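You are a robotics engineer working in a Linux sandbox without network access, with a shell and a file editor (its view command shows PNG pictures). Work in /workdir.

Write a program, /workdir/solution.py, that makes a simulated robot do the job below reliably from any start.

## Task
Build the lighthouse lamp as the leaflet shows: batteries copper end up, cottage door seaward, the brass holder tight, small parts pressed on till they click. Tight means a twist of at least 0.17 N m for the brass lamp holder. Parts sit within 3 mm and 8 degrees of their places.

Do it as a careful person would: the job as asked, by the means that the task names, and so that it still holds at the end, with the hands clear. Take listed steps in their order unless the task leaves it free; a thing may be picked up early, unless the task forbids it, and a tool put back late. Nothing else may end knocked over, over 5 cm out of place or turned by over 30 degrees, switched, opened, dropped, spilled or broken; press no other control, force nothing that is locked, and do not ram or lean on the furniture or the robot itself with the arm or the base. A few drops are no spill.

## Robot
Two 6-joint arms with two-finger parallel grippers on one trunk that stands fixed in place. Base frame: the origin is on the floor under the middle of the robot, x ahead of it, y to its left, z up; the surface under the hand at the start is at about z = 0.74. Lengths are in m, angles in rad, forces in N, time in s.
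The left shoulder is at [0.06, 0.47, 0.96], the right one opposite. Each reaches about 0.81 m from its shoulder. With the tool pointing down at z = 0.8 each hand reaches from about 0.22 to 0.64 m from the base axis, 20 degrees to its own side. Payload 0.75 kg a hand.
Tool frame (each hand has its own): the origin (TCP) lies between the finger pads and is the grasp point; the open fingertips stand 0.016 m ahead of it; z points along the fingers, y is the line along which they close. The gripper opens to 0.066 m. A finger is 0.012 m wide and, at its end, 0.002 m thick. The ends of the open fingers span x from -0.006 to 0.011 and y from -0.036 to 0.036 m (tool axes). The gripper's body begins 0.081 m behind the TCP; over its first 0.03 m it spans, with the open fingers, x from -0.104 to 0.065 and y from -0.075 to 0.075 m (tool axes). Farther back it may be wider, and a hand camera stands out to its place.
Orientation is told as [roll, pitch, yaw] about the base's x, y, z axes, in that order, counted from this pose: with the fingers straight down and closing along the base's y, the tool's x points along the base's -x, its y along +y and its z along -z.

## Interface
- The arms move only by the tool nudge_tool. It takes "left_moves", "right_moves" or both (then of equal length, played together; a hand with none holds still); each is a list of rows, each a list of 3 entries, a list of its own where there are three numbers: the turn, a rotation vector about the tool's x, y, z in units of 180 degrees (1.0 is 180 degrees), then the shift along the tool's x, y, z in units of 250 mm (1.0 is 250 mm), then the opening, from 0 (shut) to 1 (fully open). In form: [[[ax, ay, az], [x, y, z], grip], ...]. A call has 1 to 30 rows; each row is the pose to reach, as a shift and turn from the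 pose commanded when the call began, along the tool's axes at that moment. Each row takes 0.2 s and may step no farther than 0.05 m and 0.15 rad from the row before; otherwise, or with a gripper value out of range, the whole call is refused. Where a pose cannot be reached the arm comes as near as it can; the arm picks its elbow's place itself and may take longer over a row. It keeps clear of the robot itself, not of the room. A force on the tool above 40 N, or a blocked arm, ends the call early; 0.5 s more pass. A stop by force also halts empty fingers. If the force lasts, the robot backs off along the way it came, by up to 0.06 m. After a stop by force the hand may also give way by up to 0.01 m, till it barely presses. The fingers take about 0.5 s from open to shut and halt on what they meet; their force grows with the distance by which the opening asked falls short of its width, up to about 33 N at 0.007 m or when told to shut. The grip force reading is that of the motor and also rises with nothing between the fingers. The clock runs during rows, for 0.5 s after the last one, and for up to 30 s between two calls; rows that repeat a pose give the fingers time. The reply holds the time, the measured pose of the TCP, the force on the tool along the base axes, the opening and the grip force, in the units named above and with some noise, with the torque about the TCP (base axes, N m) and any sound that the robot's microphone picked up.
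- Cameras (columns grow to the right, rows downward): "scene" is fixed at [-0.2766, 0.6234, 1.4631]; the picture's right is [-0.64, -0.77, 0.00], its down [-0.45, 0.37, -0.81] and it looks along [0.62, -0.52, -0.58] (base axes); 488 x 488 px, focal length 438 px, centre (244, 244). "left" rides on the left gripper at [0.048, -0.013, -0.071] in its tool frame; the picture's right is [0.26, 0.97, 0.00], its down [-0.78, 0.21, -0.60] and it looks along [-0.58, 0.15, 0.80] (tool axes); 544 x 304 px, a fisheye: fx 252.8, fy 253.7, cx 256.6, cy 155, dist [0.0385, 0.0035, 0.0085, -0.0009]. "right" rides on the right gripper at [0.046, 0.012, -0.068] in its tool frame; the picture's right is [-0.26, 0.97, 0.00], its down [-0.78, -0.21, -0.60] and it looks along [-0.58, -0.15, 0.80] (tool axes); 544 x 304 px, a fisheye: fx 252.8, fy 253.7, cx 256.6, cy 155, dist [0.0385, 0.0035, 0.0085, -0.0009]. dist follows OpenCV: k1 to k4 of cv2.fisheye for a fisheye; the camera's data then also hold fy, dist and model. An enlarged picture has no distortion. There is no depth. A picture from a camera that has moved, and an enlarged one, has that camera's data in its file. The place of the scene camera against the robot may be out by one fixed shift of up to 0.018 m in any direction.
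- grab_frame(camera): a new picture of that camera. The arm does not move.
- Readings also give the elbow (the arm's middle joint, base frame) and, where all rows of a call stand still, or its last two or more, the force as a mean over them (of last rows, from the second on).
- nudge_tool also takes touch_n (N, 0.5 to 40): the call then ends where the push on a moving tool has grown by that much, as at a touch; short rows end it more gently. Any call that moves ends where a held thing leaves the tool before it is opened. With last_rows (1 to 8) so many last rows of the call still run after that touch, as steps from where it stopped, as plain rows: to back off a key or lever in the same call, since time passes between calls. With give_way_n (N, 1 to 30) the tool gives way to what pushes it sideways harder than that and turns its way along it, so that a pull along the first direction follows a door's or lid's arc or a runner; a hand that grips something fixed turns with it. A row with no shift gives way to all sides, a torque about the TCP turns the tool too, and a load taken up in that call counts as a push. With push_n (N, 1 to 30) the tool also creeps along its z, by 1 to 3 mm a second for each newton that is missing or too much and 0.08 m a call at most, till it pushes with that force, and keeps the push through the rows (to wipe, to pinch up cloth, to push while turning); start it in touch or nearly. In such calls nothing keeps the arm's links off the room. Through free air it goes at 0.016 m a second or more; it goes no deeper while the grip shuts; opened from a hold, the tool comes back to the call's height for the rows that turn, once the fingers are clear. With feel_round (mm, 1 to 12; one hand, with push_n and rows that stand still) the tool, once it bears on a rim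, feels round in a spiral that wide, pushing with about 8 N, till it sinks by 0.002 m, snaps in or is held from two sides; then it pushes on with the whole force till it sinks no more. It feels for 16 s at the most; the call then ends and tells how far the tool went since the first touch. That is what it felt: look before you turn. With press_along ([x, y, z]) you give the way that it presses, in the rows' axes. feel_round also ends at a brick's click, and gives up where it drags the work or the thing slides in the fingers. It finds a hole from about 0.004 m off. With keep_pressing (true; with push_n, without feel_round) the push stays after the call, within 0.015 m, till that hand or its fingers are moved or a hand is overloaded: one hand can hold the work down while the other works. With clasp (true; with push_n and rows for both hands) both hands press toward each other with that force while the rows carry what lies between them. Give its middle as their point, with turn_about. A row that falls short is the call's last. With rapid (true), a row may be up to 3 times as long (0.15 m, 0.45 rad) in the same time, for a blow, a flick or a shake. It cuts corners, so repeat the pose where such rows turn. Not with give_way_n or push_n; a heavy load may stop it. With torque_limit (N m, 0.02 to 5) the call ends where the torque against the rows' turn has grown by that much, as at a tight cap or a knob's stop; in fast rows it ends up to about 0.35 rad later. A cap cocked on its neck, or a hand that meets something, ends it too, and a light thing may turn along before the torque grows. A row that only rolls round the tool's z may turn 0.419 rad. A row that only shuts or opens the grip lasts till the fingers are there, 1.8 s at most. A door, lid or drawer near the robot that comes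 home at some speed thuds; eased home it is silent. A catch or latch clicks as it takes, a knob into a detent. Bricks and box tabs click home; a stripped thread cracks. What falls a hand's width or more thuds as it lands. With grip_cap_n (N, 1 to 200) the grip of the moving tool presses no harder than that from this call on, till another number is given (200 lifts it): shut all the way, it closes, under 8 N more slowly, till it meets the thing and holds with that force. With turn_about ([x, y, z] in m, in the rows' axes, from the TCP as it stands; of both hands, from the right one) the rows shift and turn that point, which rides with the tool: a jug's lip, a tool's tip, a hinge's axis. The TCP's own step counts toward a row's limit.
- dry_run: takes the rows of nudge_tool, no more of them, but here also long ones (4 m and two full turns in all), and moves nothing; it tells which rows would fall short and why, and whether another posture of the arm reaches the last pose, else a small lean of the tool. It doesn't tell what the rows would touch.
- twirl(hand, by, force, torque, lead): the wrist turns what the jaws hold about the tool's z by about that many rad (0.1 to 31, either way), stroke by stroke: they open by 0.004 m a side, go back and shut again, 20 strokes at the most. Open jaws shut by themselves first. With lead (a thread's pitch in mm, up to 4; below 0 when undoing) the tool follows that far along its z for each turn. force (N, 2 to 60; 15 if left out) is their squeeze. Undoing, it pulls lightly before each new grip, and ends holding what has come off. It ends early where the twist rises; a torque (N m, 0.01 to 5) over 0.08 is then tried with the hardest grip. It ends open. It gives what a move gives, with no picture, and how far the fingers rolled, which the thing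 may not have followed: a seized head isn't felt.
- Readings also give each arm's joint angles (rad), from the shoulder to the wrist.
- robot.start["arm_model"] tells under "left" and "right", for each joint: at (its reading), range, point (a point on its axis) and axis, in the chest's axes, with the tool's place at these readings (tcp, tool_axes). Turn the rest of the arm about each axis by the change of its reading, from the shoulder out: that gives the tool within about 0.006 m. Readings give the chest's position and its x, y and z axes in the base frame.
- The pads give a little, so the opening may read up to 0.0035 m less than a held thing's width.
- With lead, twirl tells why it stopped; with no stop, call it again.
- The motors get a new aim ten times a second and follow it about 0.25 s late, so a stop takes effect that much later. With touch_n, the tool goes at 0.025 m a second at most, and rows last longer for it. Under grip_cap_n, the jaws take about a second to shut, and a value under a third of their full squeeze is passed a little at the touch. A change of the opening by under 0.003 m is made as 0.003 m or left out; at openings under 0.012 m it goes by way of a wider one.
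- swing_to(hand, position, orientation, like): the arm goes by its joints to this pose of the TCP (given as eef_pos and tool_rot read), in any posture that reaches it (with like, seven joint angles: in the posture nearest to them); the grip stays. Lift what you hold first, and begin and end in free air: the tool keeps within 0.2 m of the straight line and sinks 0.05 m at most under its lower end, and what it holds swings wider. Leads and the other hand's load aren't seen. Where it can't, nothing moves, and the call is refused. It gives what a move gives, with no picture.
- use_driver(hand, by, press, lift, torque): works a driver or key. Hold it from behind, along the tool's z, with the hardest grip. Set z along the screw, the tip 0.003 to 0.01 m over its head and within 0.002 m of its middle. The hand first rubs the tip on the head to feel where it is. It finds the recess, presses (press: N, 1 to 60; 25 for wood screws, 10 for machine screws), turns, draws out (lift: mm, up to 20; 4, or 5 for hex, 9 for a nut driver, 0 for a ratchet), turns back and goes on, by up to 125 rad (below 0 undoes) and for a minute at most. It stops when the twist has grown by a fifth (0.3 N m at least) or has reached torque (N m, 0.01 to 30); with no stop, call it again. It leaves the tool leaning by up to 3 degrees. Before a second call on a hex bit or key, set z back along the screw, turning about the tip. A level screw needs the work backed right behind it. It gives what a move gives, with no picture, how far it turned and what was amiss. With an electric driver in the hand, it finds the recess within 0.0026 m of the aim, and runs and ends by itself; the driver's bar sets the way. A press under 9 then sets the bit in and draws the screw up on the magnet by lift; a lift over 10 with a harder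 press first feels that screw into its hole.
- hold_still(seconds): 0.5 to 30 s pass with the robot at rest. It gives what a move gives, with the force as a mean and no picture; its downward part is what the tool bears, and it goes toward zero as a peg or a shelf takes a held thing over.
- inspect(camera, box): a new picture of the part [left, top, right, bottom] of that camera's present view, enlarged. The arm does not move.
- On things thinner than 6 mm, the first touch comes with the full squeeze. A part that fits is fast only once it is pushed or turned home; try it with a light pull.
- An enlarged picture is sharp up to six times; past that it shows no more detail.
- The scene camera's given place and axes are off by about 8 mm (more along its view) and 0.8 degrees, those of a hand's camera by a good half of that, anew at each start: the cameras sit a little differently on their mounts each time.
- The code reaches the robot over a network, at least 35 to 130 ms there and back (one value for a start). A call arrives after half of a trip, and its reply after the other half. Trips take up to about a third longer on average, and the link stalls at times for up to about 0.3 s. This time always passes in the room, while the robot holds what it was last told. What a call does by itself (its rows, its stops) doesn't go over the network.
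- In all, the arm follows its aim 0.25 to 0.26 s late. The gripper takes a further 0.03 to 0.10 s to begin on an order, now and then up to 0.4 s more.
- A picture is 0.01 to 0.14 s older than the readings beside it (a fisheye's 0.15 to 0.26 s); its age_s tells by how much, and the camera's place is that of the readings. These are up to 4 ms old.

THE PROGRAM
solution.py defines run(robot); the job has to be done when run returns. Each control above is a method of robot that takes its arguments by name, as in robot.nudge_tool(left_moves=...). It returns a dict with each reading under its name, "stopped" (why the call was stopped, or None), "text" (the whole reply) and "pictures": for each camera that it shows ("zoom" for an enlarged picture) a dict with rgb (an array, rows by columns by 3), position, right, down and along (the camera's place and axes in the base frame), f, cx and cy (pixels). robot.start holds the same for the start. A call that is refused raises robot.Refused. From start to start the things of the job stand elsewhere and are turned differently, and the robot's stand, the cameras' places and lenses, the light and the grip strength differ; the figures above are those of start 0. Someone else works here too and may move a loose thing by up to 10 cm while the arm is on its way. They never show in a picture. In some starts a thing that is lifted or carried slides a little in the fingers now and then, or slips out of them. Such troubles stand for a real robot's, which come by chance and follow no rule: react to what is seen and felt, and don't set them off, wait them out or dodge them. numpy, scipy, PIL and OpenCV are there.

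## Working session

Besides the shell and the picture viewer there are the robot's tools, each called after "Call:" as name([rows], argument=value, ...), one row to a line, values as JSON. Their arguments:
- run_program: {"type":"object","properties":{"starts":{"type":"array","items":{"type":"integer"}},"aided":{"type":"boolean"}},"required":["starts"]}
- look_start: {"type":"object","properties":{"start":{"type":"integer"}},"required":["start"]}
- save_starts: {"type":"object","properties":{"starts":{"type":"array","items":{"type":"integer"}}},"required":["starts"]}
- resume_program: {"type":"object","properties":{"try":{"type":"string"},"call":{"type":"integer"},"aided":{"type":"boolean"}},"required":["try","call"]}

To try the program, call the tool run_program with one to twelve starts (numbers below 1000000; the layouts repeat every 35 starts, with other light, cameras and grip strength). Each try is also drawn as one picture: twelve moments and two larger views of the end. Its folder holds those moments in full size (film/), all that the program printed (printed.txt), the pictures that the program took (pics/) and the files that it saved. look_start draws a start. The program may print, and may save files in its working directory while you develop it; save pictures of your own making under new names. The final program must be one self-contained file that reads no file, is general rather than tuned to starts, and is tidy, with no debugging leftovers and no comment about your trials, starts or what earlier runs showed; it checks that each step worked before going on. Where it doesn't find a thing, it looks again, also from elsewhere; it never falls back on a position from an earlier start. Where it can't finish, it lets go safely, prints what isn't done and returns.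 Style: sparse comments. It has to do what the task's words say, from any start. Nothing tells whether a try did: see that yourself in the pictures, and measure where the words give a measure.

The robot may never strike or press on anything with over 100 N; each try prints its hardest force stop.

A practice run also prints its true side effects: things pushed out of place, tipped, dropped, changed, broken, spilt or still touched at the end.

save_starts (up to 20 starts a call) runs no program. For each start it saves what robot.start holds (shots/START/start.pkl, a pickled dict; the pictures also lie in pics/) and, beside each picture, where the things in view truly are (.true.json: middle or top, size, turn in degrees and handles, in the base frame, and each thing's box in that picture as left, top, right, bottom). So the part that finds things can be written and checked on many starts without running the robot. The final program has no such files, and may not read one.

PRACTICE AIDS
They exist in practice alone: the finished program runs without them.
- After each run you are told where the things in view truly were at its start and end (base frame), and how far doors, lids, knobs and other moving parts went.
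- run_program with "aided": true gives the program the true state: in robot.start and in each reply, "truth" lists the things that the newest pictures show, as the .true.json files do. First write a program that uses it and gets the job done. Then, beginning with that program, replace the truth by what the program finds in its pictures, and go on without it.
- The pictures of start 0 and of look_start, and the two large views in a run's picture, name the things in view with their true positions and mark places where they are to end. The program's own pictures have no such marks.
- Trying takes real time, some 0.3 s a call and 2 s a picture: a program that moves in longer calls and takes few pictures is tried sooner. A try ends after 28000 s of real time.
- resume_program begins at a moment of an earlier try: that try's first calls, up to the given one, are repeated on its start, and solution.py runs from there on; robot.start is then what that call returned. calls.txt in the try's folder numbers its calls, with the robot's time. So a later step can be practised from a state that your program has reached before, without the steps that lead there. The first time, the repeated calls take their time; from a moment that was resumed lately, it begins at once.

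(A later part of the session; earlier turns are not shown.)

```bash
cd /workdir && cat src/j_hands.py src/k_job.py
```

```text
# ---------------------------------------------------------------- handling parts

def centred(kind, hold):
    """A hold as it is once the fingers have shut on the part."""
    point = apply(hold, kind.grip)
    R = hold[:3, :3]
    R = (turn_onto(R[:, 1], (0, np.sign(R[1, 1]), 0)) if kind.turns else turn_onto(R[:, 2], R[:, 2] * (1, 0, 1))) @ R
    return pose(point * (1, 0, 1) - R @ kind.grip, R)


class Hands(Room):
    def look_at(self, arm, thing, zoom=1.7):
        view = arm.look(thing.middle, max(zoom * thing.mesh.radius, 0.035))
        view.blockers += [(mesh, T) for mesh, T in self.solids(thing) if norm(T[:3, 3] - thing.middle) < 0.25]
        return view

    def refit(self, view, thing):
        """Puts a loose thing's pose right from a picture; tells whether it was there."""
        view.weigh_colours()
        found = spot_things(view, [thing.kind])
        found += [Thing(thing.kind, thing.T), Thing(thing.kind, slid(view, thing.mesh, thing.T, 0.012)[0])]
        for other in found:
            fit = Fit(view, thing.mesh, other.T, [0.004, 0.004, 0.0012, 0.01, 0.01, 0.15], (4, 3) if other.quality else (24, 12, 6, 3))
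            share, agreement = judge(view, Thing(thing.kind, fit.T))
            other.T, other.quality = fit.T, fit.score * max(agreement, 0) ** 0.5 * (share > 0.5)
        best = max(found, key=lambda other: other.quality - 0.02 * angle(other.T[:3, 2], thing.T[:3, 2]))
        if best.quality < 0.5:
            return False
        thing.T, thing.quality = alike(thing.kind, best.T, thing.T), best.quality
        return True

    def confirm(self, view, thing):
        if not self.refit(view, thing):
            self.loose.remove(thing)
            self.lost = thing.middle
            raise Trouble(f"the {thing.kind.name} is not where it was")

    def seek(self, kind):
        """Looks for a part round where it was last known to be, then all over the table."""
        lost, self.lost = self.lost, None
        for shift in ((0, 0), (-0.05, 0.09), (-0.05, -0.09)) if lost is not None else ():
            view = self.view_of(np.array([*(lost[:2] + shift), TABLE]), 0.27, 1.0)
            view.weigh_colours()
            view.ignore(self.solids())
            for thing in choose([spot_things(view, [other for other in KINDS.values() if other.paint == kind.paint])], self.wanted()):
                if thing.kind is kind and thing.quality > 0.6:
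                    self.loose.append(thing)
                    return
        self.sweeps += 1
        self.take_stock([view for arm in self.arms for view in self.sweep(arm, 0.06 * math.sin(2.4 * self.sweeps))])
        if not any(thing.kind is kind for thing in self.loose):
            raise Trouble(f"the {kind.name} is not to be found")

    def tell_ends(self, thing):
        """Looks for the cottage's door or the chimney's hole."""
        mark, normal, plain, half_turn = MARKS[thing.kind.name]
        view = self.view_of(thing.middle, 0.17, max(1.7 * thing.mesh.radius, 0.03), thing.T[:3, :3] @ normal)
        self.confirm(view, thing)
        eye = unit(view.T[:3, 3] - thing.middle)
        T = max(thing.T, thing.T @ half_turn, key=lambda T: eye @ T[:3, :3] @ normal)
        if eye @ T[:3, :3] @ normal < 0.3:
            raise Trouble(f"the {thing.kind.name}'s ends are out of sight")
        tones = view.sample(view.tones, view.pixel(apply(T, [mark, plain]))[None])[0, :, 0]
        thing.T, thing.ends_known = T if tones[0] < 0.8 * tones[1] else T @ half_turn, True
        return tones

    def pick(self, arm, thing, tool):
        kind, was = thing.kind, thing.T
        arm.opening = gape(kind)
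        self.travel(arm, arm.inverse(tool @ BACK_OFF), thing)
        self.confirm(self.look_at(arm, thing), thing)
        change = gap(thing.T @ pose(kind.grip), was @ pose(kind.grip))
        if norm(change[:3]) > 0.008 or norm(change[3:]) > 0.2:
            raise Trouble(f"the {kind.name} has moved")
        tool = thing.T @ inv(was) @ tool
        arm.line(tool @ pose([0, 0, -0.014]), 0.012)
        arm.line(tool, 0.005)
        arm.settle(tool)
        arm.fingers(kind.width - 0.012)
        if abs(arm.width - kind.width + 0.001) > 0.004:
            arm.fingers(gape(kind))
            arm.line(tool @ BACK_OFF)
            raise Trouble(f"the {kind.name} was missed")
        arm.held, arm.hold = thing, centred(kind, inv(arm.tool) @ thing.T)
        self.loose.remove(thing)
        arm.line(shifted(tool, UP * rise_over(self.heights(), kind, thing.T)), 0.008)
        self.check_hold(arm)

    def check_hold(self, arm):
        """Measures how the part sits in the fingers."""
        thing, kind = arm.held, arm.held.kind
        if arm.width < kind.width - 0.006:
            raise Trouble(f"the {kind.name} has slipped out")
        thing.T = arm.tool @ centred(kind, arm.hold)
        view, axes = self.look_at(arm, thing, 1.4), arm.tool[:3, :3]

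        def fit_from(T):
            return Fit(view, thing.mesh, T, [0.002, 0.0005, 0.002, 0.015, 0.04, 0.015], (14, 7, 4, 3), axes=axes)

        still = Fit(view, thing.mesh, thing.T, [0.0005, 0.0003, 0.0005, 0.01, 0.01, 0.01], (4, 3), axes=axes)
        fit = max(still, fit_from(thing.T), key=lambda other: other.score + 0.02 * (other is still))
        if fit.score < 0.72:
            view.weigh_colours()
            grip = thing.T @ pose(kind.grip)
            starts = [slid(view, thing.mesh, moved(grip, np.r_[0, 0, 0, pitch * axes[:, 1]]) @ pose(-kind.grip), 0.012, axes.T[::2])
                      for pitch in np.linspace(-0.6, 0.6, 13)]
            starts = [T for T, _ in sorted(starts, key=lambda start: -start[1])[:4]]
            starts += [shifted(thing.T, UP * up) for up in (-0.003, 0.003, 0.006)]
            fit = max([fit, *map(fit_from, starts)], key=lambda other: other.score + 0.06 * (other is fit))
        if fit.score > 0.45:
            thing.T, arm.hold = fit.T, inv(view.tool) @ fit.T
        return view, fit

    def tool_for(self, arm, T, near):
        return alike(arm.held.kind, T, near @ arm.hold) @ inv(arm.hold)

    def bring(self, arm, T):
        """Carries the held part to where it is clear above this pose; gives the tool's pose for setting it down."""
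        kind = arm.held.kind
        rise = rise_over(self.heights(), kind, T)
        for lift in (0, 0.0015, 0.003):
            stop = Stop([arm], self.heights(), kind, shifted(T, UP * lift), arm.hold[None], slack(kind), rise, False)
            if np.isfinite(stop.costs[0, 0]):
                break
        else:
            raise Trouble(f"the {kind.name} cannot be set down as it is held")
        self.travel(arm, arm.inverse(shifted(stop.tools[0, 0], UP * rise)))
        self.check_hold(arm)
        return self.tool_for(arm, T, stop.tools[0, 0]), rise

    def let_go(self, arm):
        thing, arm.held = arm.held, None
        thing.T = arm.tool @ arm.hold
        arm.fingers(slack(thing.kind))
        return thing

    def put_down(self, arm, T, settled):
        tool, _ = self.bring(arm, T)
        arm.line(shifted(tool, UP * 0.005), 0.006)
        arm.line(shifted(tool, -UP * 0.001), 0.002, learn=False)
        thing = self.let_go(arm)
        thing.T = settled
        self.loose.append(thing)
        arm.line(shifted(tool, UP * 0.025), 0.008)

    def set_aside(self, arm):
        kind = arm.held.kind
        stops = halts([arm], self.heights(), kind, kind.tilts, arm.hold[None], self.free_spots(kind), 0.003)
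        best = min(stops, key=lambda stop: stop.costs[0, 0] + 2 * angle(stop.settled.T[:3, 2], UP))
        self.put_down(arm, best.T, best.settled.T)

    def recover(self):
        """Gets both hands empty and into free air."""
        for arm in self.arms:
            arm.sync()
            if arm.held and arm.width < arm.held.kind.width - 0.006:
                self.lost, arm.held = arm.tool[:3, 3], None
            if arm.held:
                arm.line(shifted(arm.tool, UP * rise_over(self.heights(), arm.held.kind, arm.tool @ arm.hold)), 0.008)
                self.set_aside(arm)
            elif self.heights().round_hand(arm, arm.joints, finger_points(arm.width)) < 0.008:
                arm.fingers(max(arm.opening, arm.width + 0.008))
                arm.line(shifted(arm.tool, UP * 0.03), 0.008, learn=False)

    def free_spots(self, kind):
        """Some roomy places on the table, spread over the arms' reach."""
        taken = (self.heights().map > TABLE + 0.002) | ~self.bare
        space = cv2.distanceTransform((~taken).astype(np.uint8), cv2.DIST_L2, 5) * GRID
        spots = []
        for wish in ((0.28, 0), (0.36, -0.1), (0.36, 0.1), (0.36, 0.3), (0.36, -0.3), (0.42, 0.47), (0.42, -0.47)):
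            merit = np.minimum(space, 0.075) - 0.3 * np.linalg.norm(FLOOR_PLAN[..., :2] - wish, axis=2) - (space < kind.size[0] + 0.02)
            spot = FLOOR_PLAN.reshape(-1, 3)[merit.argmax()]
            if all(norm(spot - other) > 0.03 for other in spots):
                spots.append(spot)
        return spots


# ---------------------------------------------------------------- the job

TIGHT = 0.17


def slanted(tool, foot, way, slant, along, up):
    """The tool's pose when the part in it leans toward a level direction about its foot, and is shifted that way and up."""
    return pose(foot + way * along + UP * up, rot(np.cross(UP, way) * slant)) @ shifted(tool, -foot)


def levelled(T, nominal):
    """The nominal pose with the place and the turn about the vertical that T has."""
    return pose([*T[:2, 3], nominal[2, 3]], rot_z(yaw_of(T)))


class Builder(Hands):
    def clicked(self):
        return [sound for sound in self.sounds if sound in ("snap", "click", "pop")][-1:] in (["snap"], ["click"])

    def carrier(self, seat):
        return next((other for other in self.built if other.kind.name == seat.on), None)

    def goal(self, seat):
        under = self.carrier(seat)
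        return self.built[under].T @ inv(under.T) @ seat.T if under else self.base @ seat.T

    def shift_base(self, T):
        change = levelled(T, self.base) @ inv(self.base)
        self.base = change @ self.base
        for thing in self.built.values():
            thing.T = change @ thing.T

    def track_base(self, view, spread, reaches):
        """Fits the base with all that is built on it to a picture."""
        lamp = Mesh.joined([(BASE, np.eye(4))] + [(thing.mesh, inv(self.base) @ thing.T) for thing in self.built.values()])
        view.blockers = view.blockers[:1] + [(thing.mesh, thing.T) for thing in [view.arm.held, *self.loose] if thing]
        fit = Fit(view, lamp, self.base, [spread, spread, 0.0004, 0.002, 0.002, 8 * spread], reaches)
        if fit.score > 0.55 and fit.count > 50:
            self.shift_base(fit.T)
        return fit

    def fetch(self, seat):
        """Gets a part for this seat into a hand that can bring it there."""
        goal = self.goal(seat)
        if not any(thing.kind is seat.kind for thing in self.loose):
            self.seek(seat.kind)
        thing = min((thing for thing in self.loose if thing.kind is seat.kind), key=lambda thing: norm(thing.middle - goal[:3, 3]))
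        for _ in range(6):
            if not thing.ends_known:
                self.tell_ends(thing)
            arm, tool, halt = plan(self.arms, self.heights(thing), thing, goal, lambda: self.free_spots(seat.kind))
            self.pick(arm, thing, tool)
            if halt is None:
                return arm
            self.put_down(arm, halt.T, halt.settled.T)
        raise Trouble(f"the {seat.kind.name} does not come into a good grip")

    def clear_ahead(self):
        """Moves out the parts that the growing lamp would put out of reach."""
        for k, seat in enumerate(SEATS):
            lamp = [(other.kind.mesh, self.base @ other.T) for other in SEATS[:k] if other not in self.built]
            for thing in [thing for thing in self.loose if thing.kind is seat.kind and lamp and norm(thing.middle - self.base[:3, 3]) < 0.3]:
                later = Heights(self.ground, self.solids(thing) + lamp)
                if pick_up(self.arms, later, thing).costs.min() > pick_up(self.arms, self.heights(thing), thing).costs.min() + 1.5:
                    arm, tool, halt = plan(self.arms, self.heights(thing), thing, self.base @ seat.T, lambda: self.free_spots(seat.kind), later)
                    self.pick(arm, thing, tool)
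                    self.put_down(arm, halt.T, halt.settled.T)

    def take_aim(self, arm, seat, tool):
        """Measures the held part and what is to carry it in one picture; gives the tool's pose for the seat."""
        view, _ = self.check_hold(arm)
        self.track_base(view, 0.001, (12, 6, 3, 3))
        under = self.carrier(seat)
        if under:
            thing = self.built[under]
            view.blockers += [(other.mesh, other.T) for other in self.built.values() if other is not thing]
            fit = Fit(view, thing.mesh, thing.T, [0.0007, 0.0007, 0.0004, 0.003, 0.003, 0.01], (8, 4, 3))
            if fit.score > 0.55 and fit.count > 40:
                thing.T = levelled(fit.T, thing.T)
        return self.tool_for(arm, self.goal(seat), tool)

    def slides(self, arm, seat, tool):
        """The level directions in which a slanted part may be slid into its fit, the roomiest first."""
        goal, size = self.goal(seat), seat.kind.size
        ways = rot_z(np.arange(8) * math.pi / 4)[:, 0]
        if seat.kind.turns:
            ways = np.array([goal[:3, :3] @ unit([i / size[0], j / size[1], 0]) for i in (1, -1) for j in (1, -1)])
        tools = np.array([slanted(tool, goal[:3, 3], way, seat.slant, -0.003, seat.entry) for way in ways])
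        top = seat.kind.mesh.V[seat.kind.mesh.V[:, 2] > 0.6 * size[2]]
        costs = stance_costs(arm, self.heights(), tools, seat.kind.width, 0.01, False)
        costs += 0.01 / np.maximum(self.heights().clearance(tools, apply(arm.hold, top)), 0.001)
        return ways[np.argsort(costs)[:np.isfinite(costs).sum()]]

    def enter(self, arm, seat, tool, attempt):
        """One try at starting the part into its fit. A slanted part dips its low edge in and is slid up against it."""
        foot = self.goal(seat)[:3, 3]
        ways = self.slides(arm, seat, tool)[:4] if seat.slant else []
        if len(ways):
            way, dip = ways[attempt % len(ways)], abs(seat.slant) * seat.kind.size[0]
            for _ in range(3):
                hover = slanted(tool, foot, way, seat.slant, -0.0025, seat.entry + dip + 0.002)
                arm.line(hover, 0.004)
                if norm((arm.tool - hover)[:2, 3]) < 0.0012:
                    break
            steps = ((1, -2.5, 1.5), (1, -2.5, 0), (1, -2, -0.5), (1, -1, -0.7), (1, 0, -0.9), (1, 1, -1.1), (1, 2, -1.3), (1, 2.5, -1.6),
                     (1, 2.5, -2), (0.9, 1.5, -2.5), (0.6, 1, -3), (0.3, 0.5, -3.5), (0, 0, -4))
            path = [slanted(tool, foot, way, seat.slant * part, along * MM, seat.entry + up * MM) for part, along, up in steps]
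            arm.follow(arm.inverse(np.array(path)), force=1.5)
        else:
            aim = shifted(tool, rot_z(2.4 * attempt)[0] * 0.0005 * math.sqrt(attempt))
            for up in (0.003, 0.0025, 0.002, 0.0015):
                arm.line(shifted(aim, UP * (seat.entry + up)), 0.004)
                if norm((arm.tool - aim)[:2, 3]) < 0.0008:
                    break
            arm.sink(shifted(aim, UP * (seat.entry - 0.004)), 0.0013)
        return arm.tool[2, 3] - tool[2, 3] < seat.entry - (0.001 if seat.crown else 0.0022)

    def push_home(self, arm, seat, tool):
        """Lowers a part that is in its fit and presses it; tells whether it is down."""
        def height():
            return arm.tool[2, 3] - tool[2, 3]

        if seat.slant:
            tool = pose([*arm.tool[:2, 3], tool[2, 3]], tool[:3, :3])
        stalls = 0
        while height() > 0.0045 and stalls < 3:
            before = height()
            if stalls:
                arm.sink(shifted(tool, UP * (before - 0.005)), 0.0006 + 0.0006 * stalls)
            else:
                arm.line(shifted(tool, UP * (before - 0.005)), 0.002, force=1.5)
            stalls += before - height() < 0.002
        for force in (4, 8, 12):
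            arm.press(shifted(tool, UP * height()), force)
            if self.clicked() or height() < (0.001 if force > 4 and not seat.crown else -0.002):
                break
        arm.press(arm.tool, 1)
        self.check_hold(arm)
        return self.clicked() or arm.held.T[2, 3] - self.goal(seat)[2, 3] < (0.0045 if seat.crown else 0.0022)

    def insert(self, arm, seat):
        tool, rise = self.bring(arm, self.goal(seat))
        self.track_base(arm.look(self.base[:3, 3], 1.0), 0.004, (16, 8, 4, 3))
        tool = self.tool_for(arm, self.goal(seat), tool)
        self.sounds.clear()
        if rise > seat.entry + 0.03:
            arm.line(shifted(tool, UP * (rise - 0.006)), 0.006)
        for attempt in range(8):
            arm.line(shifted(tool, UP * (seat.entry + 0.012)), 0.012)
            tool = self.take_aim(arm, seat, tool)
            if self.enter(arm, seat, tool, attempt) and self.push_home(arm, seat, tool):
                return self.leave(arm, seat, rise)
        raise Trouble(f"the {seat.kind.name} does not go in")

    def leave(self, arm, seat, rise):
        tool = arm.tool
        self.built[seat] = thing = self.let_go(arm)
        view = self.look_at(arm, thing)
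        fit = Fit(view, thing.mesh, thing.T, [0.002] * 3 + [0.02] * 3, (16, 8, 4, 3))
        thing.T = levelled(alike(thing.kind, fit.T, self.goal(seat)), self.goal(seat))
        arm.line(shifted(tool, UP * rise), 0.015)
        return view, fit

    def stance_over(self, thing, point, opening):
        """The arm and tool pose with the fingertips at a point of a part, as upright as can be and with their edges level."""
        turns = np.radians(np.arange(0, 360, 15))
        leans = np.array([rot_about(0, side) @ rot_y(ahead) for side in np.radians(np.arange(-50, 51, 5)) for ahead in (-0.2, -0.1, 0, 0.1, 0.2)])
        tools = pose(point, rot_z(turns)[:, None] @ leans @ DOWN_TOOL).reshape(-1, 4, 4) @ pose([-0.004, 0, -0.0161])
        costs = np.array([stance_costs(arm, self.heights(thing), tools, opening, 0.025, False) for arm in self.arms]) + 20 * tools[:, 2, 0] ** 2
        if not np.isfinite(costs.min()):
            raise Trouble(f"the top of the {thing.kind.name} is out of reach")
        k, best = np.unravel_index(costs.argmin(), costs.shape)
        return self.arms[k], tools[best]

    def press_top(self, seat):
        """Presses a part that stands on its peg home with the fingertips."""
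        thing, (opening, height) = self.built[seat], np.array(seat.crown) * MM
        arm, tool = self.stance_over(thing, apply(thing.T, UP * height), opening)
        arm.opening = 0.03
        self.travel(arm, arm.inverse(shifted(tool, UP * 0.025)))
        fit = Fit(self.look_at(arm, thing), thing.mesh, shifted(thing.T, UP * 0.002), [0.001, 0.001, 0.002, 0.01, 0.01, 0.01], (24, 12, 6, 3))
        if fit.score < 0.55:
            self.lost = self.built.pop(seat).middle
            raise Trouble(f"the {seat.kind.name} is not on its peg")
        tool = shifted(tool, (fit.T[:3, 3] - thing.T[:3, 3]) * (1, 1, 0) + UP * 0.002)
        arm.fingers(opening)
        arm.line(shifted(tool, UP * 0.009), 0.006)
        arm.settle(shifted(tool, UP * 0.008))
        arm.line(shifted(tool, -UP * 0.001), 0.0015, force=1.5)
        for force in (6, 10, 14, 18, 22, 26, 30, 34, 46):
            off = arm.tool[:3, 3] - tool[:3, 3]
            if self.clicked() or norm(off[:2]) > 0.005 or not arm.press(shifted(tool, UP * off[2]), force):
                break
        arm.sync()
        arm.press(arm.tool, 1)
        arm.line(shifted(tool, UP * 0.025), 0.008, learn=False)
        if not self.clicked():
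            raise Trouble(f"the {seat.kind.name} has not clicked")

    def stroke_on(self, thing):
        """The arm, its first tool pose and the angle of the best stroke for turning a part clockwise."""
        holds = holds_of(thing.kind)[2::3]
        tools = spins_of(thing.kind, thing.T) @ inv(holds)[:, None]
        costs = np.array([stance_costs(arm, self.heights(thing), tools, slack(thing.kind), 0.025, False) for arm in self.arms])
        steps = np.arange(3, 19)
        means = np.array([np.mean([np.roll(costs, k, 2) for k in range(count + 1)], 0) + 16 / count for count in steps])
        if not np.isfinite(means.min()):
            raise Trouble(f"the {thing.kind.name} cannot be turned")
        count, k, hold, first = np.unravel_index(means.argmin(), means.shape)
        return self.arms[k], tools[hold, first], math.radians(10 * steps[count])

    def twist(self, arm, thing, tool, reach):
        """Turns the gripped part in short steps till it is tight; gives the highest twist met.
        The twist is the lesser of what the motors read and what the wrist's lag tells."""
        gripped, foot = arm.tool, thing.T[:3, 3]
        first, hold = pose(gripped[:3, 3] - foot, tool[:3, :3]), inv(gripped) @ thing.T
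        turned, calm, strained, peak, narrowest = 0.0, 1.0, 0.0, 0.0, arm.width
        while turned < reach - 0.01 and peak < TIGHT + 0.08 and strained < 0.4 and arm.width > thing.kind.width - 0.004:
            step = min(0.3 if calm >= 1 else 0.09, reach - turned)
            axis = foot + ((arm.tool @ hold)[:3, 3] - foot) * (0.5, 0.5, 0.9)
            path = pose(axis, rot_z(-turned - np.linspace(0, step, 4)[1:])) @ first
            arm.follow(arm.inverse(path), force=2)
            twist = min(arm.reply[arm.hand + "_wrist_torque"][2], gap(arm.tool, path[-1])[5] * STIFFNESS[5] / first[2, 2] ** 2)
            turned, peak, narrowest = turned + step, max(peak, twist), min(narrowest, arm.width)
            calm = 0.0 if twist > 0.09 or arm.width > narrowest + 0.0005 else calm + step
            strained += min(step, 0.09) * (twist > TIGHT)
        return peak, turned

    def tighten(self, seat):
        """Screws the holder down stroke by stroke, taking a new grip in between."""
        thing = self.built[seat]
        arm, tool, reach = self.stroke_on(thing)
        hold, arm.opening, stalls = inv(thing.T) @ tool, slack(thing.kind), 0
        self.travel(arm, arm.inverse(shifted(tool, UP * 0.025)), thing)
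        self.locate(arm, seat)
        arm.line(thing.T @ hold, 0.006)
        for _ in range(math.ceil(7 * 2 * math.pi / reach)):
            self.locate(arm, seat)
            arm.settle(thing.T @ hold)
            arm.fingers(0)
            peak, turned = self.twist(arm, thing, thing.T @ hold, reach)
            arm.fingers(slack(thing.kind))
            stalls += peak > 0.12
            if peak > TIGHT + 0.04 or stalls > 5:
                break
            arm.follow(arm.inverse(thing.T @ spin(-np.linspace(turned, 0, math.ceil(turned / 0.13) + 2)[1:]) @ hold), learn=False)
        arm.line(shifted(arm.tool, UP * 0.025), 0.008)
        self.locate(arm, seat)
        if peak <= TIGHT + 0.04:
            raise Trouble("the holder is not tight")

    def locate(self, arm, seat):
        """Measures anew where a part stands on its peg or rod."""
        thing = self.built[seat]
        fit = Fit(self.look_at(arm, thing), thing.mesh, thing.T, [0.002, 0.002, 0.002, 0.01, 0.01, 0.01], (24, 12, 6, 3))
        if fit.score < 0.55:
            self.lost = self.built.pop(seat).middle
            raise Trouble(f"the {seat.kind.name} is not in its place")
        thing.T = pose(fit.T[:3, 3], thing.T[:3, :3])

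    def fill(self, seat):
        if seat not in self.built:
            self.insert(self.fetch(seat), seat)
        if seat.crown and not self.clicked():
            self.press_top(seat)
        if seat.kind.name == "holder":
            self.tighten(seat)

    def persist(self, tries, step, *arguments):
        """Does a step, and again with emptied hands if it goes wrong; tells whether it was done."""
        for attempt in range(tries):
            try:
                if attempt:
                    self.recover()
                step(*arguments)
                return True
            except Trouble as trouble:
                print(f"Setback: {trouble}.")
        return False

    def withdraw(self):
        self.recover()
        for arm in self.arms:
            self.park(arm)

    def build(self):
        """Does the job; gives the seats that are not done."""
        if self.base is None and not self.persist(3, self.survey):
            return SEATS
        for k, seat in enumerate(SEATS):
            if seat not in self.built:
                self.persist(3, self.clear_ahead)
                if not self.persist(12, self.fill, seat):
                    return SEATS[k:]
        return []


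def run(robot):
    builder = Builder(robot)
    undone = builder.build()
    builder.persist(4, builder.withdraw)
    print("Not done: " + ", ".join(seat.kind.name for seat in undone) + "." if undone else "The lamp is built.")
```

```bash
cd /workdir && cat src/c_parts.py src/f_see.py
```

```text
# ---------------------------------------------------------------- the kit

def finger_mesh(width):
    mesh = Mesh()
    for side in (1, -1):
        rings = []
        for x0, x1, y0, y1, z in ((-24, 25, 6, 29, -47), (-15.8, 16.8, 4, 20.35, -25), (-1.05, 8.9, -0.07, 1.58, 16.1)):
            a, b = sorted(side * (width / MM / 2 + y) for y in (y0, y1))
            rings.append(np.array([[x1, a, z], [x1, b, z], [x0, b, z], [x0, a, z]]) * MM)
        mesh.loft([np.tile(rings[0].mean(0), (4, 1)), *rings, np.tile(rings[-1].mean(0), (4, 1))], "black")
    return mesh.done()


def circle(x, y, r, z):
    t = np.linspace(0, 2 * math.pi, 25)
    return np.c_[x + r * np.cos(t), y + r * np.sin(t), np.full(25, z)]


ROD, CELLS, BUOY_PEG, BOAT_PEG = (18, 56), (24.15, -46), (-46, 12), (-43, -50)


def base_mesh():
    mesh = Mesh().block([0, 0, 2.5, 65.4, 102.5, 2.5, 67.4, 104.5, 4.5, 67.4, 104.5, 18.9, 67.3, 104.4, 19.4,
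                         66.5, 103.6, 21.1, 64.4, 101.5, 22, 0, 0, 22], ["sand"] * 4 + ["land"] * 3)
    mesh.lathe([0, 21.9, 34.6, 21.9, 34.6, 27, 24.1, 27, 24.1, 31.8, 0, 31.8], "stone", ROD)
    mesh.lathe([0, 31.7, 2.8, 31.7, 2.8, 159.4, 1.8, 160.4, 0, 160.4], "brass", ROD, 16)
    mesh.block([0, 0, 21.9, 20.45, 34.4, 21.9, 20.45, 34.4, 38, 0, 0, 38], "black", CELLS)
    for k in (-22, 0, 22):
        mesh.line(circle(CELLS[0], CELLS[1] + k, 7.57, 38))
    for peg in (BUOY_PEG, BOAT_PEG):
        mesh.lathe([0, 21.9, 2.65, 21.9, 2.65, 28.8, 0, 28.8], "brass", peg, 12)
    y = np.linspace(-101, 101, 61)
    mesh.line(np.c_[-21.5 - 2.05 * np.sin(y * math.pi / 35), y, np.full(61, 22)])
    mesh.line(np.c_[-28.55 - 1.64 * np.cos(y * math.pi / 26.25 - 0.32), y, np.full(61, 22)])
    return mesh.done(0.9)


def ring_mesh(r, paint):
    return Mesh().lathe([8, 6, r - 4.2, 6, r - 4.2, 0, r, 0, r - 2, 22, r - 6.5, 22, r - 6.5, 26, r - 8.5, 28, 8, 28, 8, 6], paint).done()


def cottage_mesh():
    return Mesh().block([34.7, 20.7, 0, 39, 25, 0, 39, 25, 58.6, 34.7, 20.7, 58.6, 34.7, 20.7, 0], ["white"] * 3 + ["any"]).done()


def roof_mesh():
    mesh = Mesh().block([0, 0, 0, 34, 20, 0, 34, 20, 7.3, 43, 27.9, 7.3, 43, 27.9, 15.3, 43, 8, 29.4, 0, 0, 29.4], "slate")
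    return mesh.lathe([0, 29.3, 2.85, 29.3, 2.85, 37, 0, 37], "brass", n=12).done(0.5)


def dome_mesh():
    mesh = Mesh().lathe([0, 0, 15.5, 0, 17.3, 2, 17.3, 7, 25.1, 7, 25.1, 16, 17, 25, 6.8, 30, 0, 30], "red")
    return mesh.lathe([0, 29.9, 3, 29.9, 3, 37.2, 2.2, 38, 0, 38], "brass", n=12).done()


def holder_mesh():
    mesh = lathe([3, 0, 9, 0, 9, 9, 11.8, 9, 11.8, 22, 5.6, 22, 4.4, 20.8, 4.4, 13, 3, 13, 3, 0], "brass")
    mesh.rough = 0.0004
    return mesh


def boat_mesh():
    half = np.array([[30.5, 1], [17, 9], [0, 11.4], [-17, 9], [-30.5, 1]])
    plans = [np.c_[np.vstack([half, -half]) * k, np.full(10, z)] * MM for k, z in ((0, 0), (0.79, 0), (1, 14.2), (0, 14.2))]
    return Mesh().loft(plans, "blue").block([0, 0, 14.1, 8.7, 6.8, 14.1, 8.7, 6.8, 20.8, 0, 0, 20.8], "white").done()


def rack_mesh():
    mesh = Mesh().block([0, 0, 0, 89, 24.5, 0, 89, 24.5, 14.5, 0, 0, 14.5], "any")
    for x, r in ((-65, 7.5), (-21.5, 7.5), (22, 7.5), (65, 4.7)):
        mesh.lathe([r, 14.5, r, 14.6, 0, 14.6], "hole", (x, 0), 16)
    return mesh.done()


def lathe(profile, paints):
    return Mesh().lathe(profile, paints, n=24).done()


def leaflet_mesh():
    z = np.arange(0, 265, 11)
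    rings = [np.array([[0.58 * h + x, y, h] for x, y in ((12, -213), (12, 213), (-3, 213), (-3, -213))]) * MM for h in z]
    return Mesh().loft([rings[0] * (1, 0, 1), *rings, rings[-1] * (1, 0, 1)], "any").done()


class Kind:
    """A sort of part: its shape, the paint it is spotted by, the height and width of its grip in mm,
    and the tilts at which it rests on the table. turns counts the turns about its axis that look alike, 0 for any."""

    def __init__(self, name, mesh, paint, grip=(0, 0), tilts=(0,), turns=0, count=1):
        self.name, self.mesh, self.paint, self.turns, self.count = name, mesh, paint, turns, count
        self.tilts, self.size = np.radians(tilts), mesh.V.max(0)
        self.grip, self.width = UP * grip[0] * MM, grip[1] * MM

    def resting(self, xy, tilt, yaw):
        R = rot_z(yaw) @ rot_y(tilt)
        return pose([*(xy[:2] - (R @ self.mesh.middle)[:2]), TABLE - (self.mesh.V @ R[2]).min()], R)

    def yaws(self, tilt):
        """The turns about the vertical that look different."""
        return np.arange(0, 2 * math.pi / (1 if tilt else self.turns), math.pi / 12) if tilt or self.turns else [0.0]


BASE, LEAFLET = base_mesh(), leaflet_mesh()
KINDS = {kind.name: kind for kind in [
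    Kind("battery", lathe([0, 0, 7, 0, 7, 33, 7, 48.3, 2.4, 48.3, 2.4, 50, 0, 50], ["navy"] * 2 + ["copper"] * 2 + ["any"] * 2),
         "navy", (33, 14), (0, 90), count=3),
    Kind("buoy", lathe([0, 9, 3.4, 9, 3.4, 1.25, 4.65, 0, 10, 0, 10, 11, 4, 26, 3, 30, 0, 30], "yellow"), "brass", (7, 20), (0, 90, 110)),
    Kind("boat", boat_mesh(), "navy", (13, 22), turns=2),
    Kind("cottage", cottage_mesh(), "white", (45, 50), turns=2),
    Kind("roof", roof_mesh(), "slate", (13, 56), turns=2),
    Kind("chimney", lathe([0, 9, 3.4, 9, 3.4, 1.2, 4.7, 0, 7.5, 0, 7.5, 18, 6.5, 20, 0, 20], "copper"), "copper", (11, 15), (0, 90)),
    *(Kind(f"ring {2 * r + 1}", ring_mesh(r, paint), paint, (13, 2 * r - 1))
      for r, paint in zip(range(29, 20, -2), itertools.cycle(("white", "red")))),
    Kind("gallery", lathe([4, 0, 21.3, 0, 28.1, 7, 28.1, 19, 23.5, 19, 21.7, 17, 21.7, 12, 4, 12, 4, 0], "black"), "black", (14, 56)),
    Kind("holder", holder_mesh(), "brass", (16, 24)),
    Kind("bulb", lathe([0, 0, 3, 0, 4, 1, 4, 8, 8, 8, 8, 17.8, 8, 23.7, 5.3, 28.5, 2.3, 29.8, 0, 29.8], ["any"] * 3 + ["white"] * 2 + ["cream"] * 4),
         "white", (17, 16), (90,)),
    Kind("glass", lathe([17.8, 0, 21.1, 0, 21.1, 4, 21.1, 50, 21.1, 54, 17.8, 54, 17.8, 50, 17.8, 4, 17.8, 0],
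                        ["black", "black", "glass", "black", "black", "black", "glass", "black"]), "black", (42, 42)),
    Kind("dome", dome_mesh(), "red", (13, 50)),
    Kind("finial", lathe([0, 9, 3.4, 9, 3.4, 1.2, 4.7, 0, 7, 0, 7, 10.8, 5.5, 15.1, 0.9, 20.5, 0, 20.5], "brass"), "brass", (8, 14), (0, 90)),
    Kind("rack", rack_mesh(), "hole", turns=1)]}


# What tells the two ends of a part apart: the mark's middle and normal, a plain spot beside it, and the half turn that hides it.
MARKS = {"cottage": ((0, -0.025, 0.016), (0, -1, 0), (0.016, -0.025, 0.012), spin(math.pi)),
         "chimney": ((0, 0, 0), (0, 0, -1), (0, 0.0058, 0), pose([0, 0, 0.02], rot_y(math.pi)))}


class Thing:
    def __init__(self, kind, T, quality=0.0):
        self.kind, self.mesh, self.T, self.quality = kind, kind.mesh, T, quality
        self.ends_known = kind.name not in MARKS

    @property
    def middle(self):
        return apply(self.T, self.mesh.middle)

    @property
    def tilt(self):
        return angle(self.T[:3, 2], UP)


class Seat:
    """A part's place on the base, in mm, and the kind that carries it there. entry is the length of its close fit.
    A fit without a lead-in is started at a slant: above 0 for a plug, below 0 for a sleeve.
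    For a part that clicks, crown is the opening at which the fingertips bear on its top, and the height of that."""

    def __init__(self, name, xy, z, entry, on=None, yaw=0.0, slant=0.0, crown=None):
        self.kind, self.T = KINDS[name], pose(np.array([*xy, z]) * MM, rot_z(yaw))
        self.entry, self.on, self.slant, self.crown = entry * MM, on, slant, crown


SEATS = [
    *(Seat("battery", (CELLS[0], CELLS[1] + k), 22, 16, slant=0.14) for k in (22, 0, -22)),
    Seat("buoy", BUOY_PEG, 22, 7, crown=(9, 24.7)),
    Seat("boat", BOAT_PEG, 22, 7, yaw=math.pi / 2, crown=(5, 20.8)),
    Seat("cottage", CELLS, 22, 16, yaw=-math.pi / 2, slant=-0.06),
    Seat("roof", CELLS, 73.3, 7.3, "cottage", yaw=-math.pi / 2, slant=0.06),
    Seat("chimney", CELLS, 102.7, 7.6, "roof", crown=(5, 20)),
    *(Seat(f"ring {59 - 4 * k}", ROD, 28 + 22 * k, 6, f"ring {63 - 4 * k}") for k in range(5)),
    Seat("gallery", ROD, 138, 22.4),
    Seat("holder", ROD, 154, 6.4),
    Seat("bulb", ROD, 168, 8, "holder", crown=(10, 28.6)),
    Seat("glass", ROD, 150, 7, "gallery"),
    Seat("dome", ROD, 197, 7, "glass"),
    Seat("finial", ROD, 227, 8, "dome", crown=(6, 18))]


# ---------------------------------------------------------------- finding things

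def on_table(P):
    return (P[..., 0] > 0.15) & (P[..., 0] < 0.86) & (np.abs(P[..., 1]) < 0.78)


def judge(view, thing):
    """The share of the thing that is in view, and how well the colours there agree."""
    u, paint, _ = view.render(thing.mesh, thing.T)
    if not len(u):
        return 0.0, 0.0
    seen = cv2.remap(view.free, u[None].astype(np.float32), None, cv2.INTER_NEAREST)[0] > 0
    return seen.mean(), view.support(u, paint)[0] / max((seen & (paint != "any")).sum(), 1)


def guesses(view, kind, centre, area):
    """The resting poses of a kind that best cover a patch of its paint, with the evidence for each."""
    found, spot = [], view.on_level(centre, TABLE + kind.mesh.middle[2])
    for tilt in kind.tilts:
        for yaw in kind.yaws(tilt):
            T = kind.resting(spot, tilt, yaw)
            u, paint, each = view.render(kind.mesh, T, 60 if kind.name == "rack" else 16)
            u, paint = u[paint != "any"], paint[paint != "any"]
            if not 0.3 < len(u) * each / area < 12:
                break
            reach = 0.3 * np.ptp(u, axis=0).max() + 2
            shifts = centre - u.mean(0) + np.mgrid[-1:1:13j, -1:1:13j].reshape(2, -1).T * reach
            if kind.name == "rack":
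                shifts = centre - u
            score = view.support(u + shifts[:, None], paint) * each
            middle = apply(T, kind.mesh.middle)
            found.append((score.max(), kind.resting(view.on_level(view.pixel(middle) + shifts[score.argmax()], middle[2]), tilt, yaw)))
    return sorted(found, key=lambda item: -item[0])


def slid(view, mesh, T, reach, plane=np.eye(3)[:2]):
    """The pose, slid in a plane to where the mesh's paints fit best, and the evidence for it there."""
    u, paint, each = view.render(mesh, T)
    if not len(u):
        return T, 0.0
    middle, shifts = apply(T, mesh.middle), np.mgrid[-1:1:21j, -1:1:21j].reshape(2, -1).T @ plane * reach
    score = view.support(u + (view.pixel(middle + shifts) - view.pixel(middle))[:, None], paint)
    return shifted(T, shifts[score >= score.max() - 0.02 * len(u)].mean(0)), score.max() * each


def spot_things(view, kinds, within=None):
    """Everything in a picture that looks like one of these kinds."""
    found = []
    for paint in {kind.paint for kind in kinds}:
        evidence = np.maximum(view.evidence[paint], view.evidence[{"navy": "blue", "brass": "yellow"}.get(paint, paint)])
        patches = cv2.morphologyEx((evidence > 0.6).astype(np.uint8), cv2.MORPH_CLOSE, np.ones((3, 3)))
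        _, _, stats, centres = cv2.connectedComponentsWithStats(patches)
        for area, centre in zip(stats[1:, 4], centres[1:]):
            spot = view.on_level(centre, TABLE + 0.015)
            true_area = area * (apply(inv(view.T), spot)[2] / view.f / MM) ** 2
            if not on_table(spot) or not 40 < true_area < 9000 or area < 25 or (within and norm(spot - within[0]) > within[1]):
                continue
            tries = [(score, kind, T) for kind in kinds if kind.paint == paint for score, T in guesses(view, kind, centre, area)[:2]]
            most = max([item[0] for item in tries] + [0.4 * area])
            for score, kind, T in tries:
                if score > 0.7 * most:
                    reach = np.clip(0.003 * view.f / norm(spot - view.T[:3, 3]), 5, 14)
                    fit = Fit(view, kind.mesh, T, [0.005, 0.005, 0.0012, 0.01, 0.01, 0.2], (reach, 0.6 * reach, 3), count=150)
                    thing = Thing(kind, fit.T)
                    share, agreement = judge(view, thing)
                    thing.quality = fit.score * max(agreement, 0) ** 0.5 * min(1, score / most) * np.interp(share, (0.45, 0.6, 0.9), (0, 0.8, 1))
                    if thing.quality > 0.4:
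                        found.append(thing)
    return found


def choose(sightings, counts):
    """The things that the sightings, a list for each picture, best agree on."""
    flat = [thing for things in sightings for thing in things]

    def votes(thing):
        return sum(max([other.quality ** 6 for other in things if other.kind is thing.kind and norm(other.middle - thing.middle) < 0.016]
                       + [0]) for things in sightings) + 0.5 * thing.quality ** 6

    chosen = []
    for thing in sorted(flat, key=votes, reverse=True):
        if sum(other.kind is thing.kind for other in chosen) < counts[thing.kind] and all(
                norm((other.middle - thing.middle)[:2]) > 0.8 * (other.kind.size[1] + thing.kind.size[1]) + 0.004 for other in chosen):
            chosen.append(thing)
    return chosen
```

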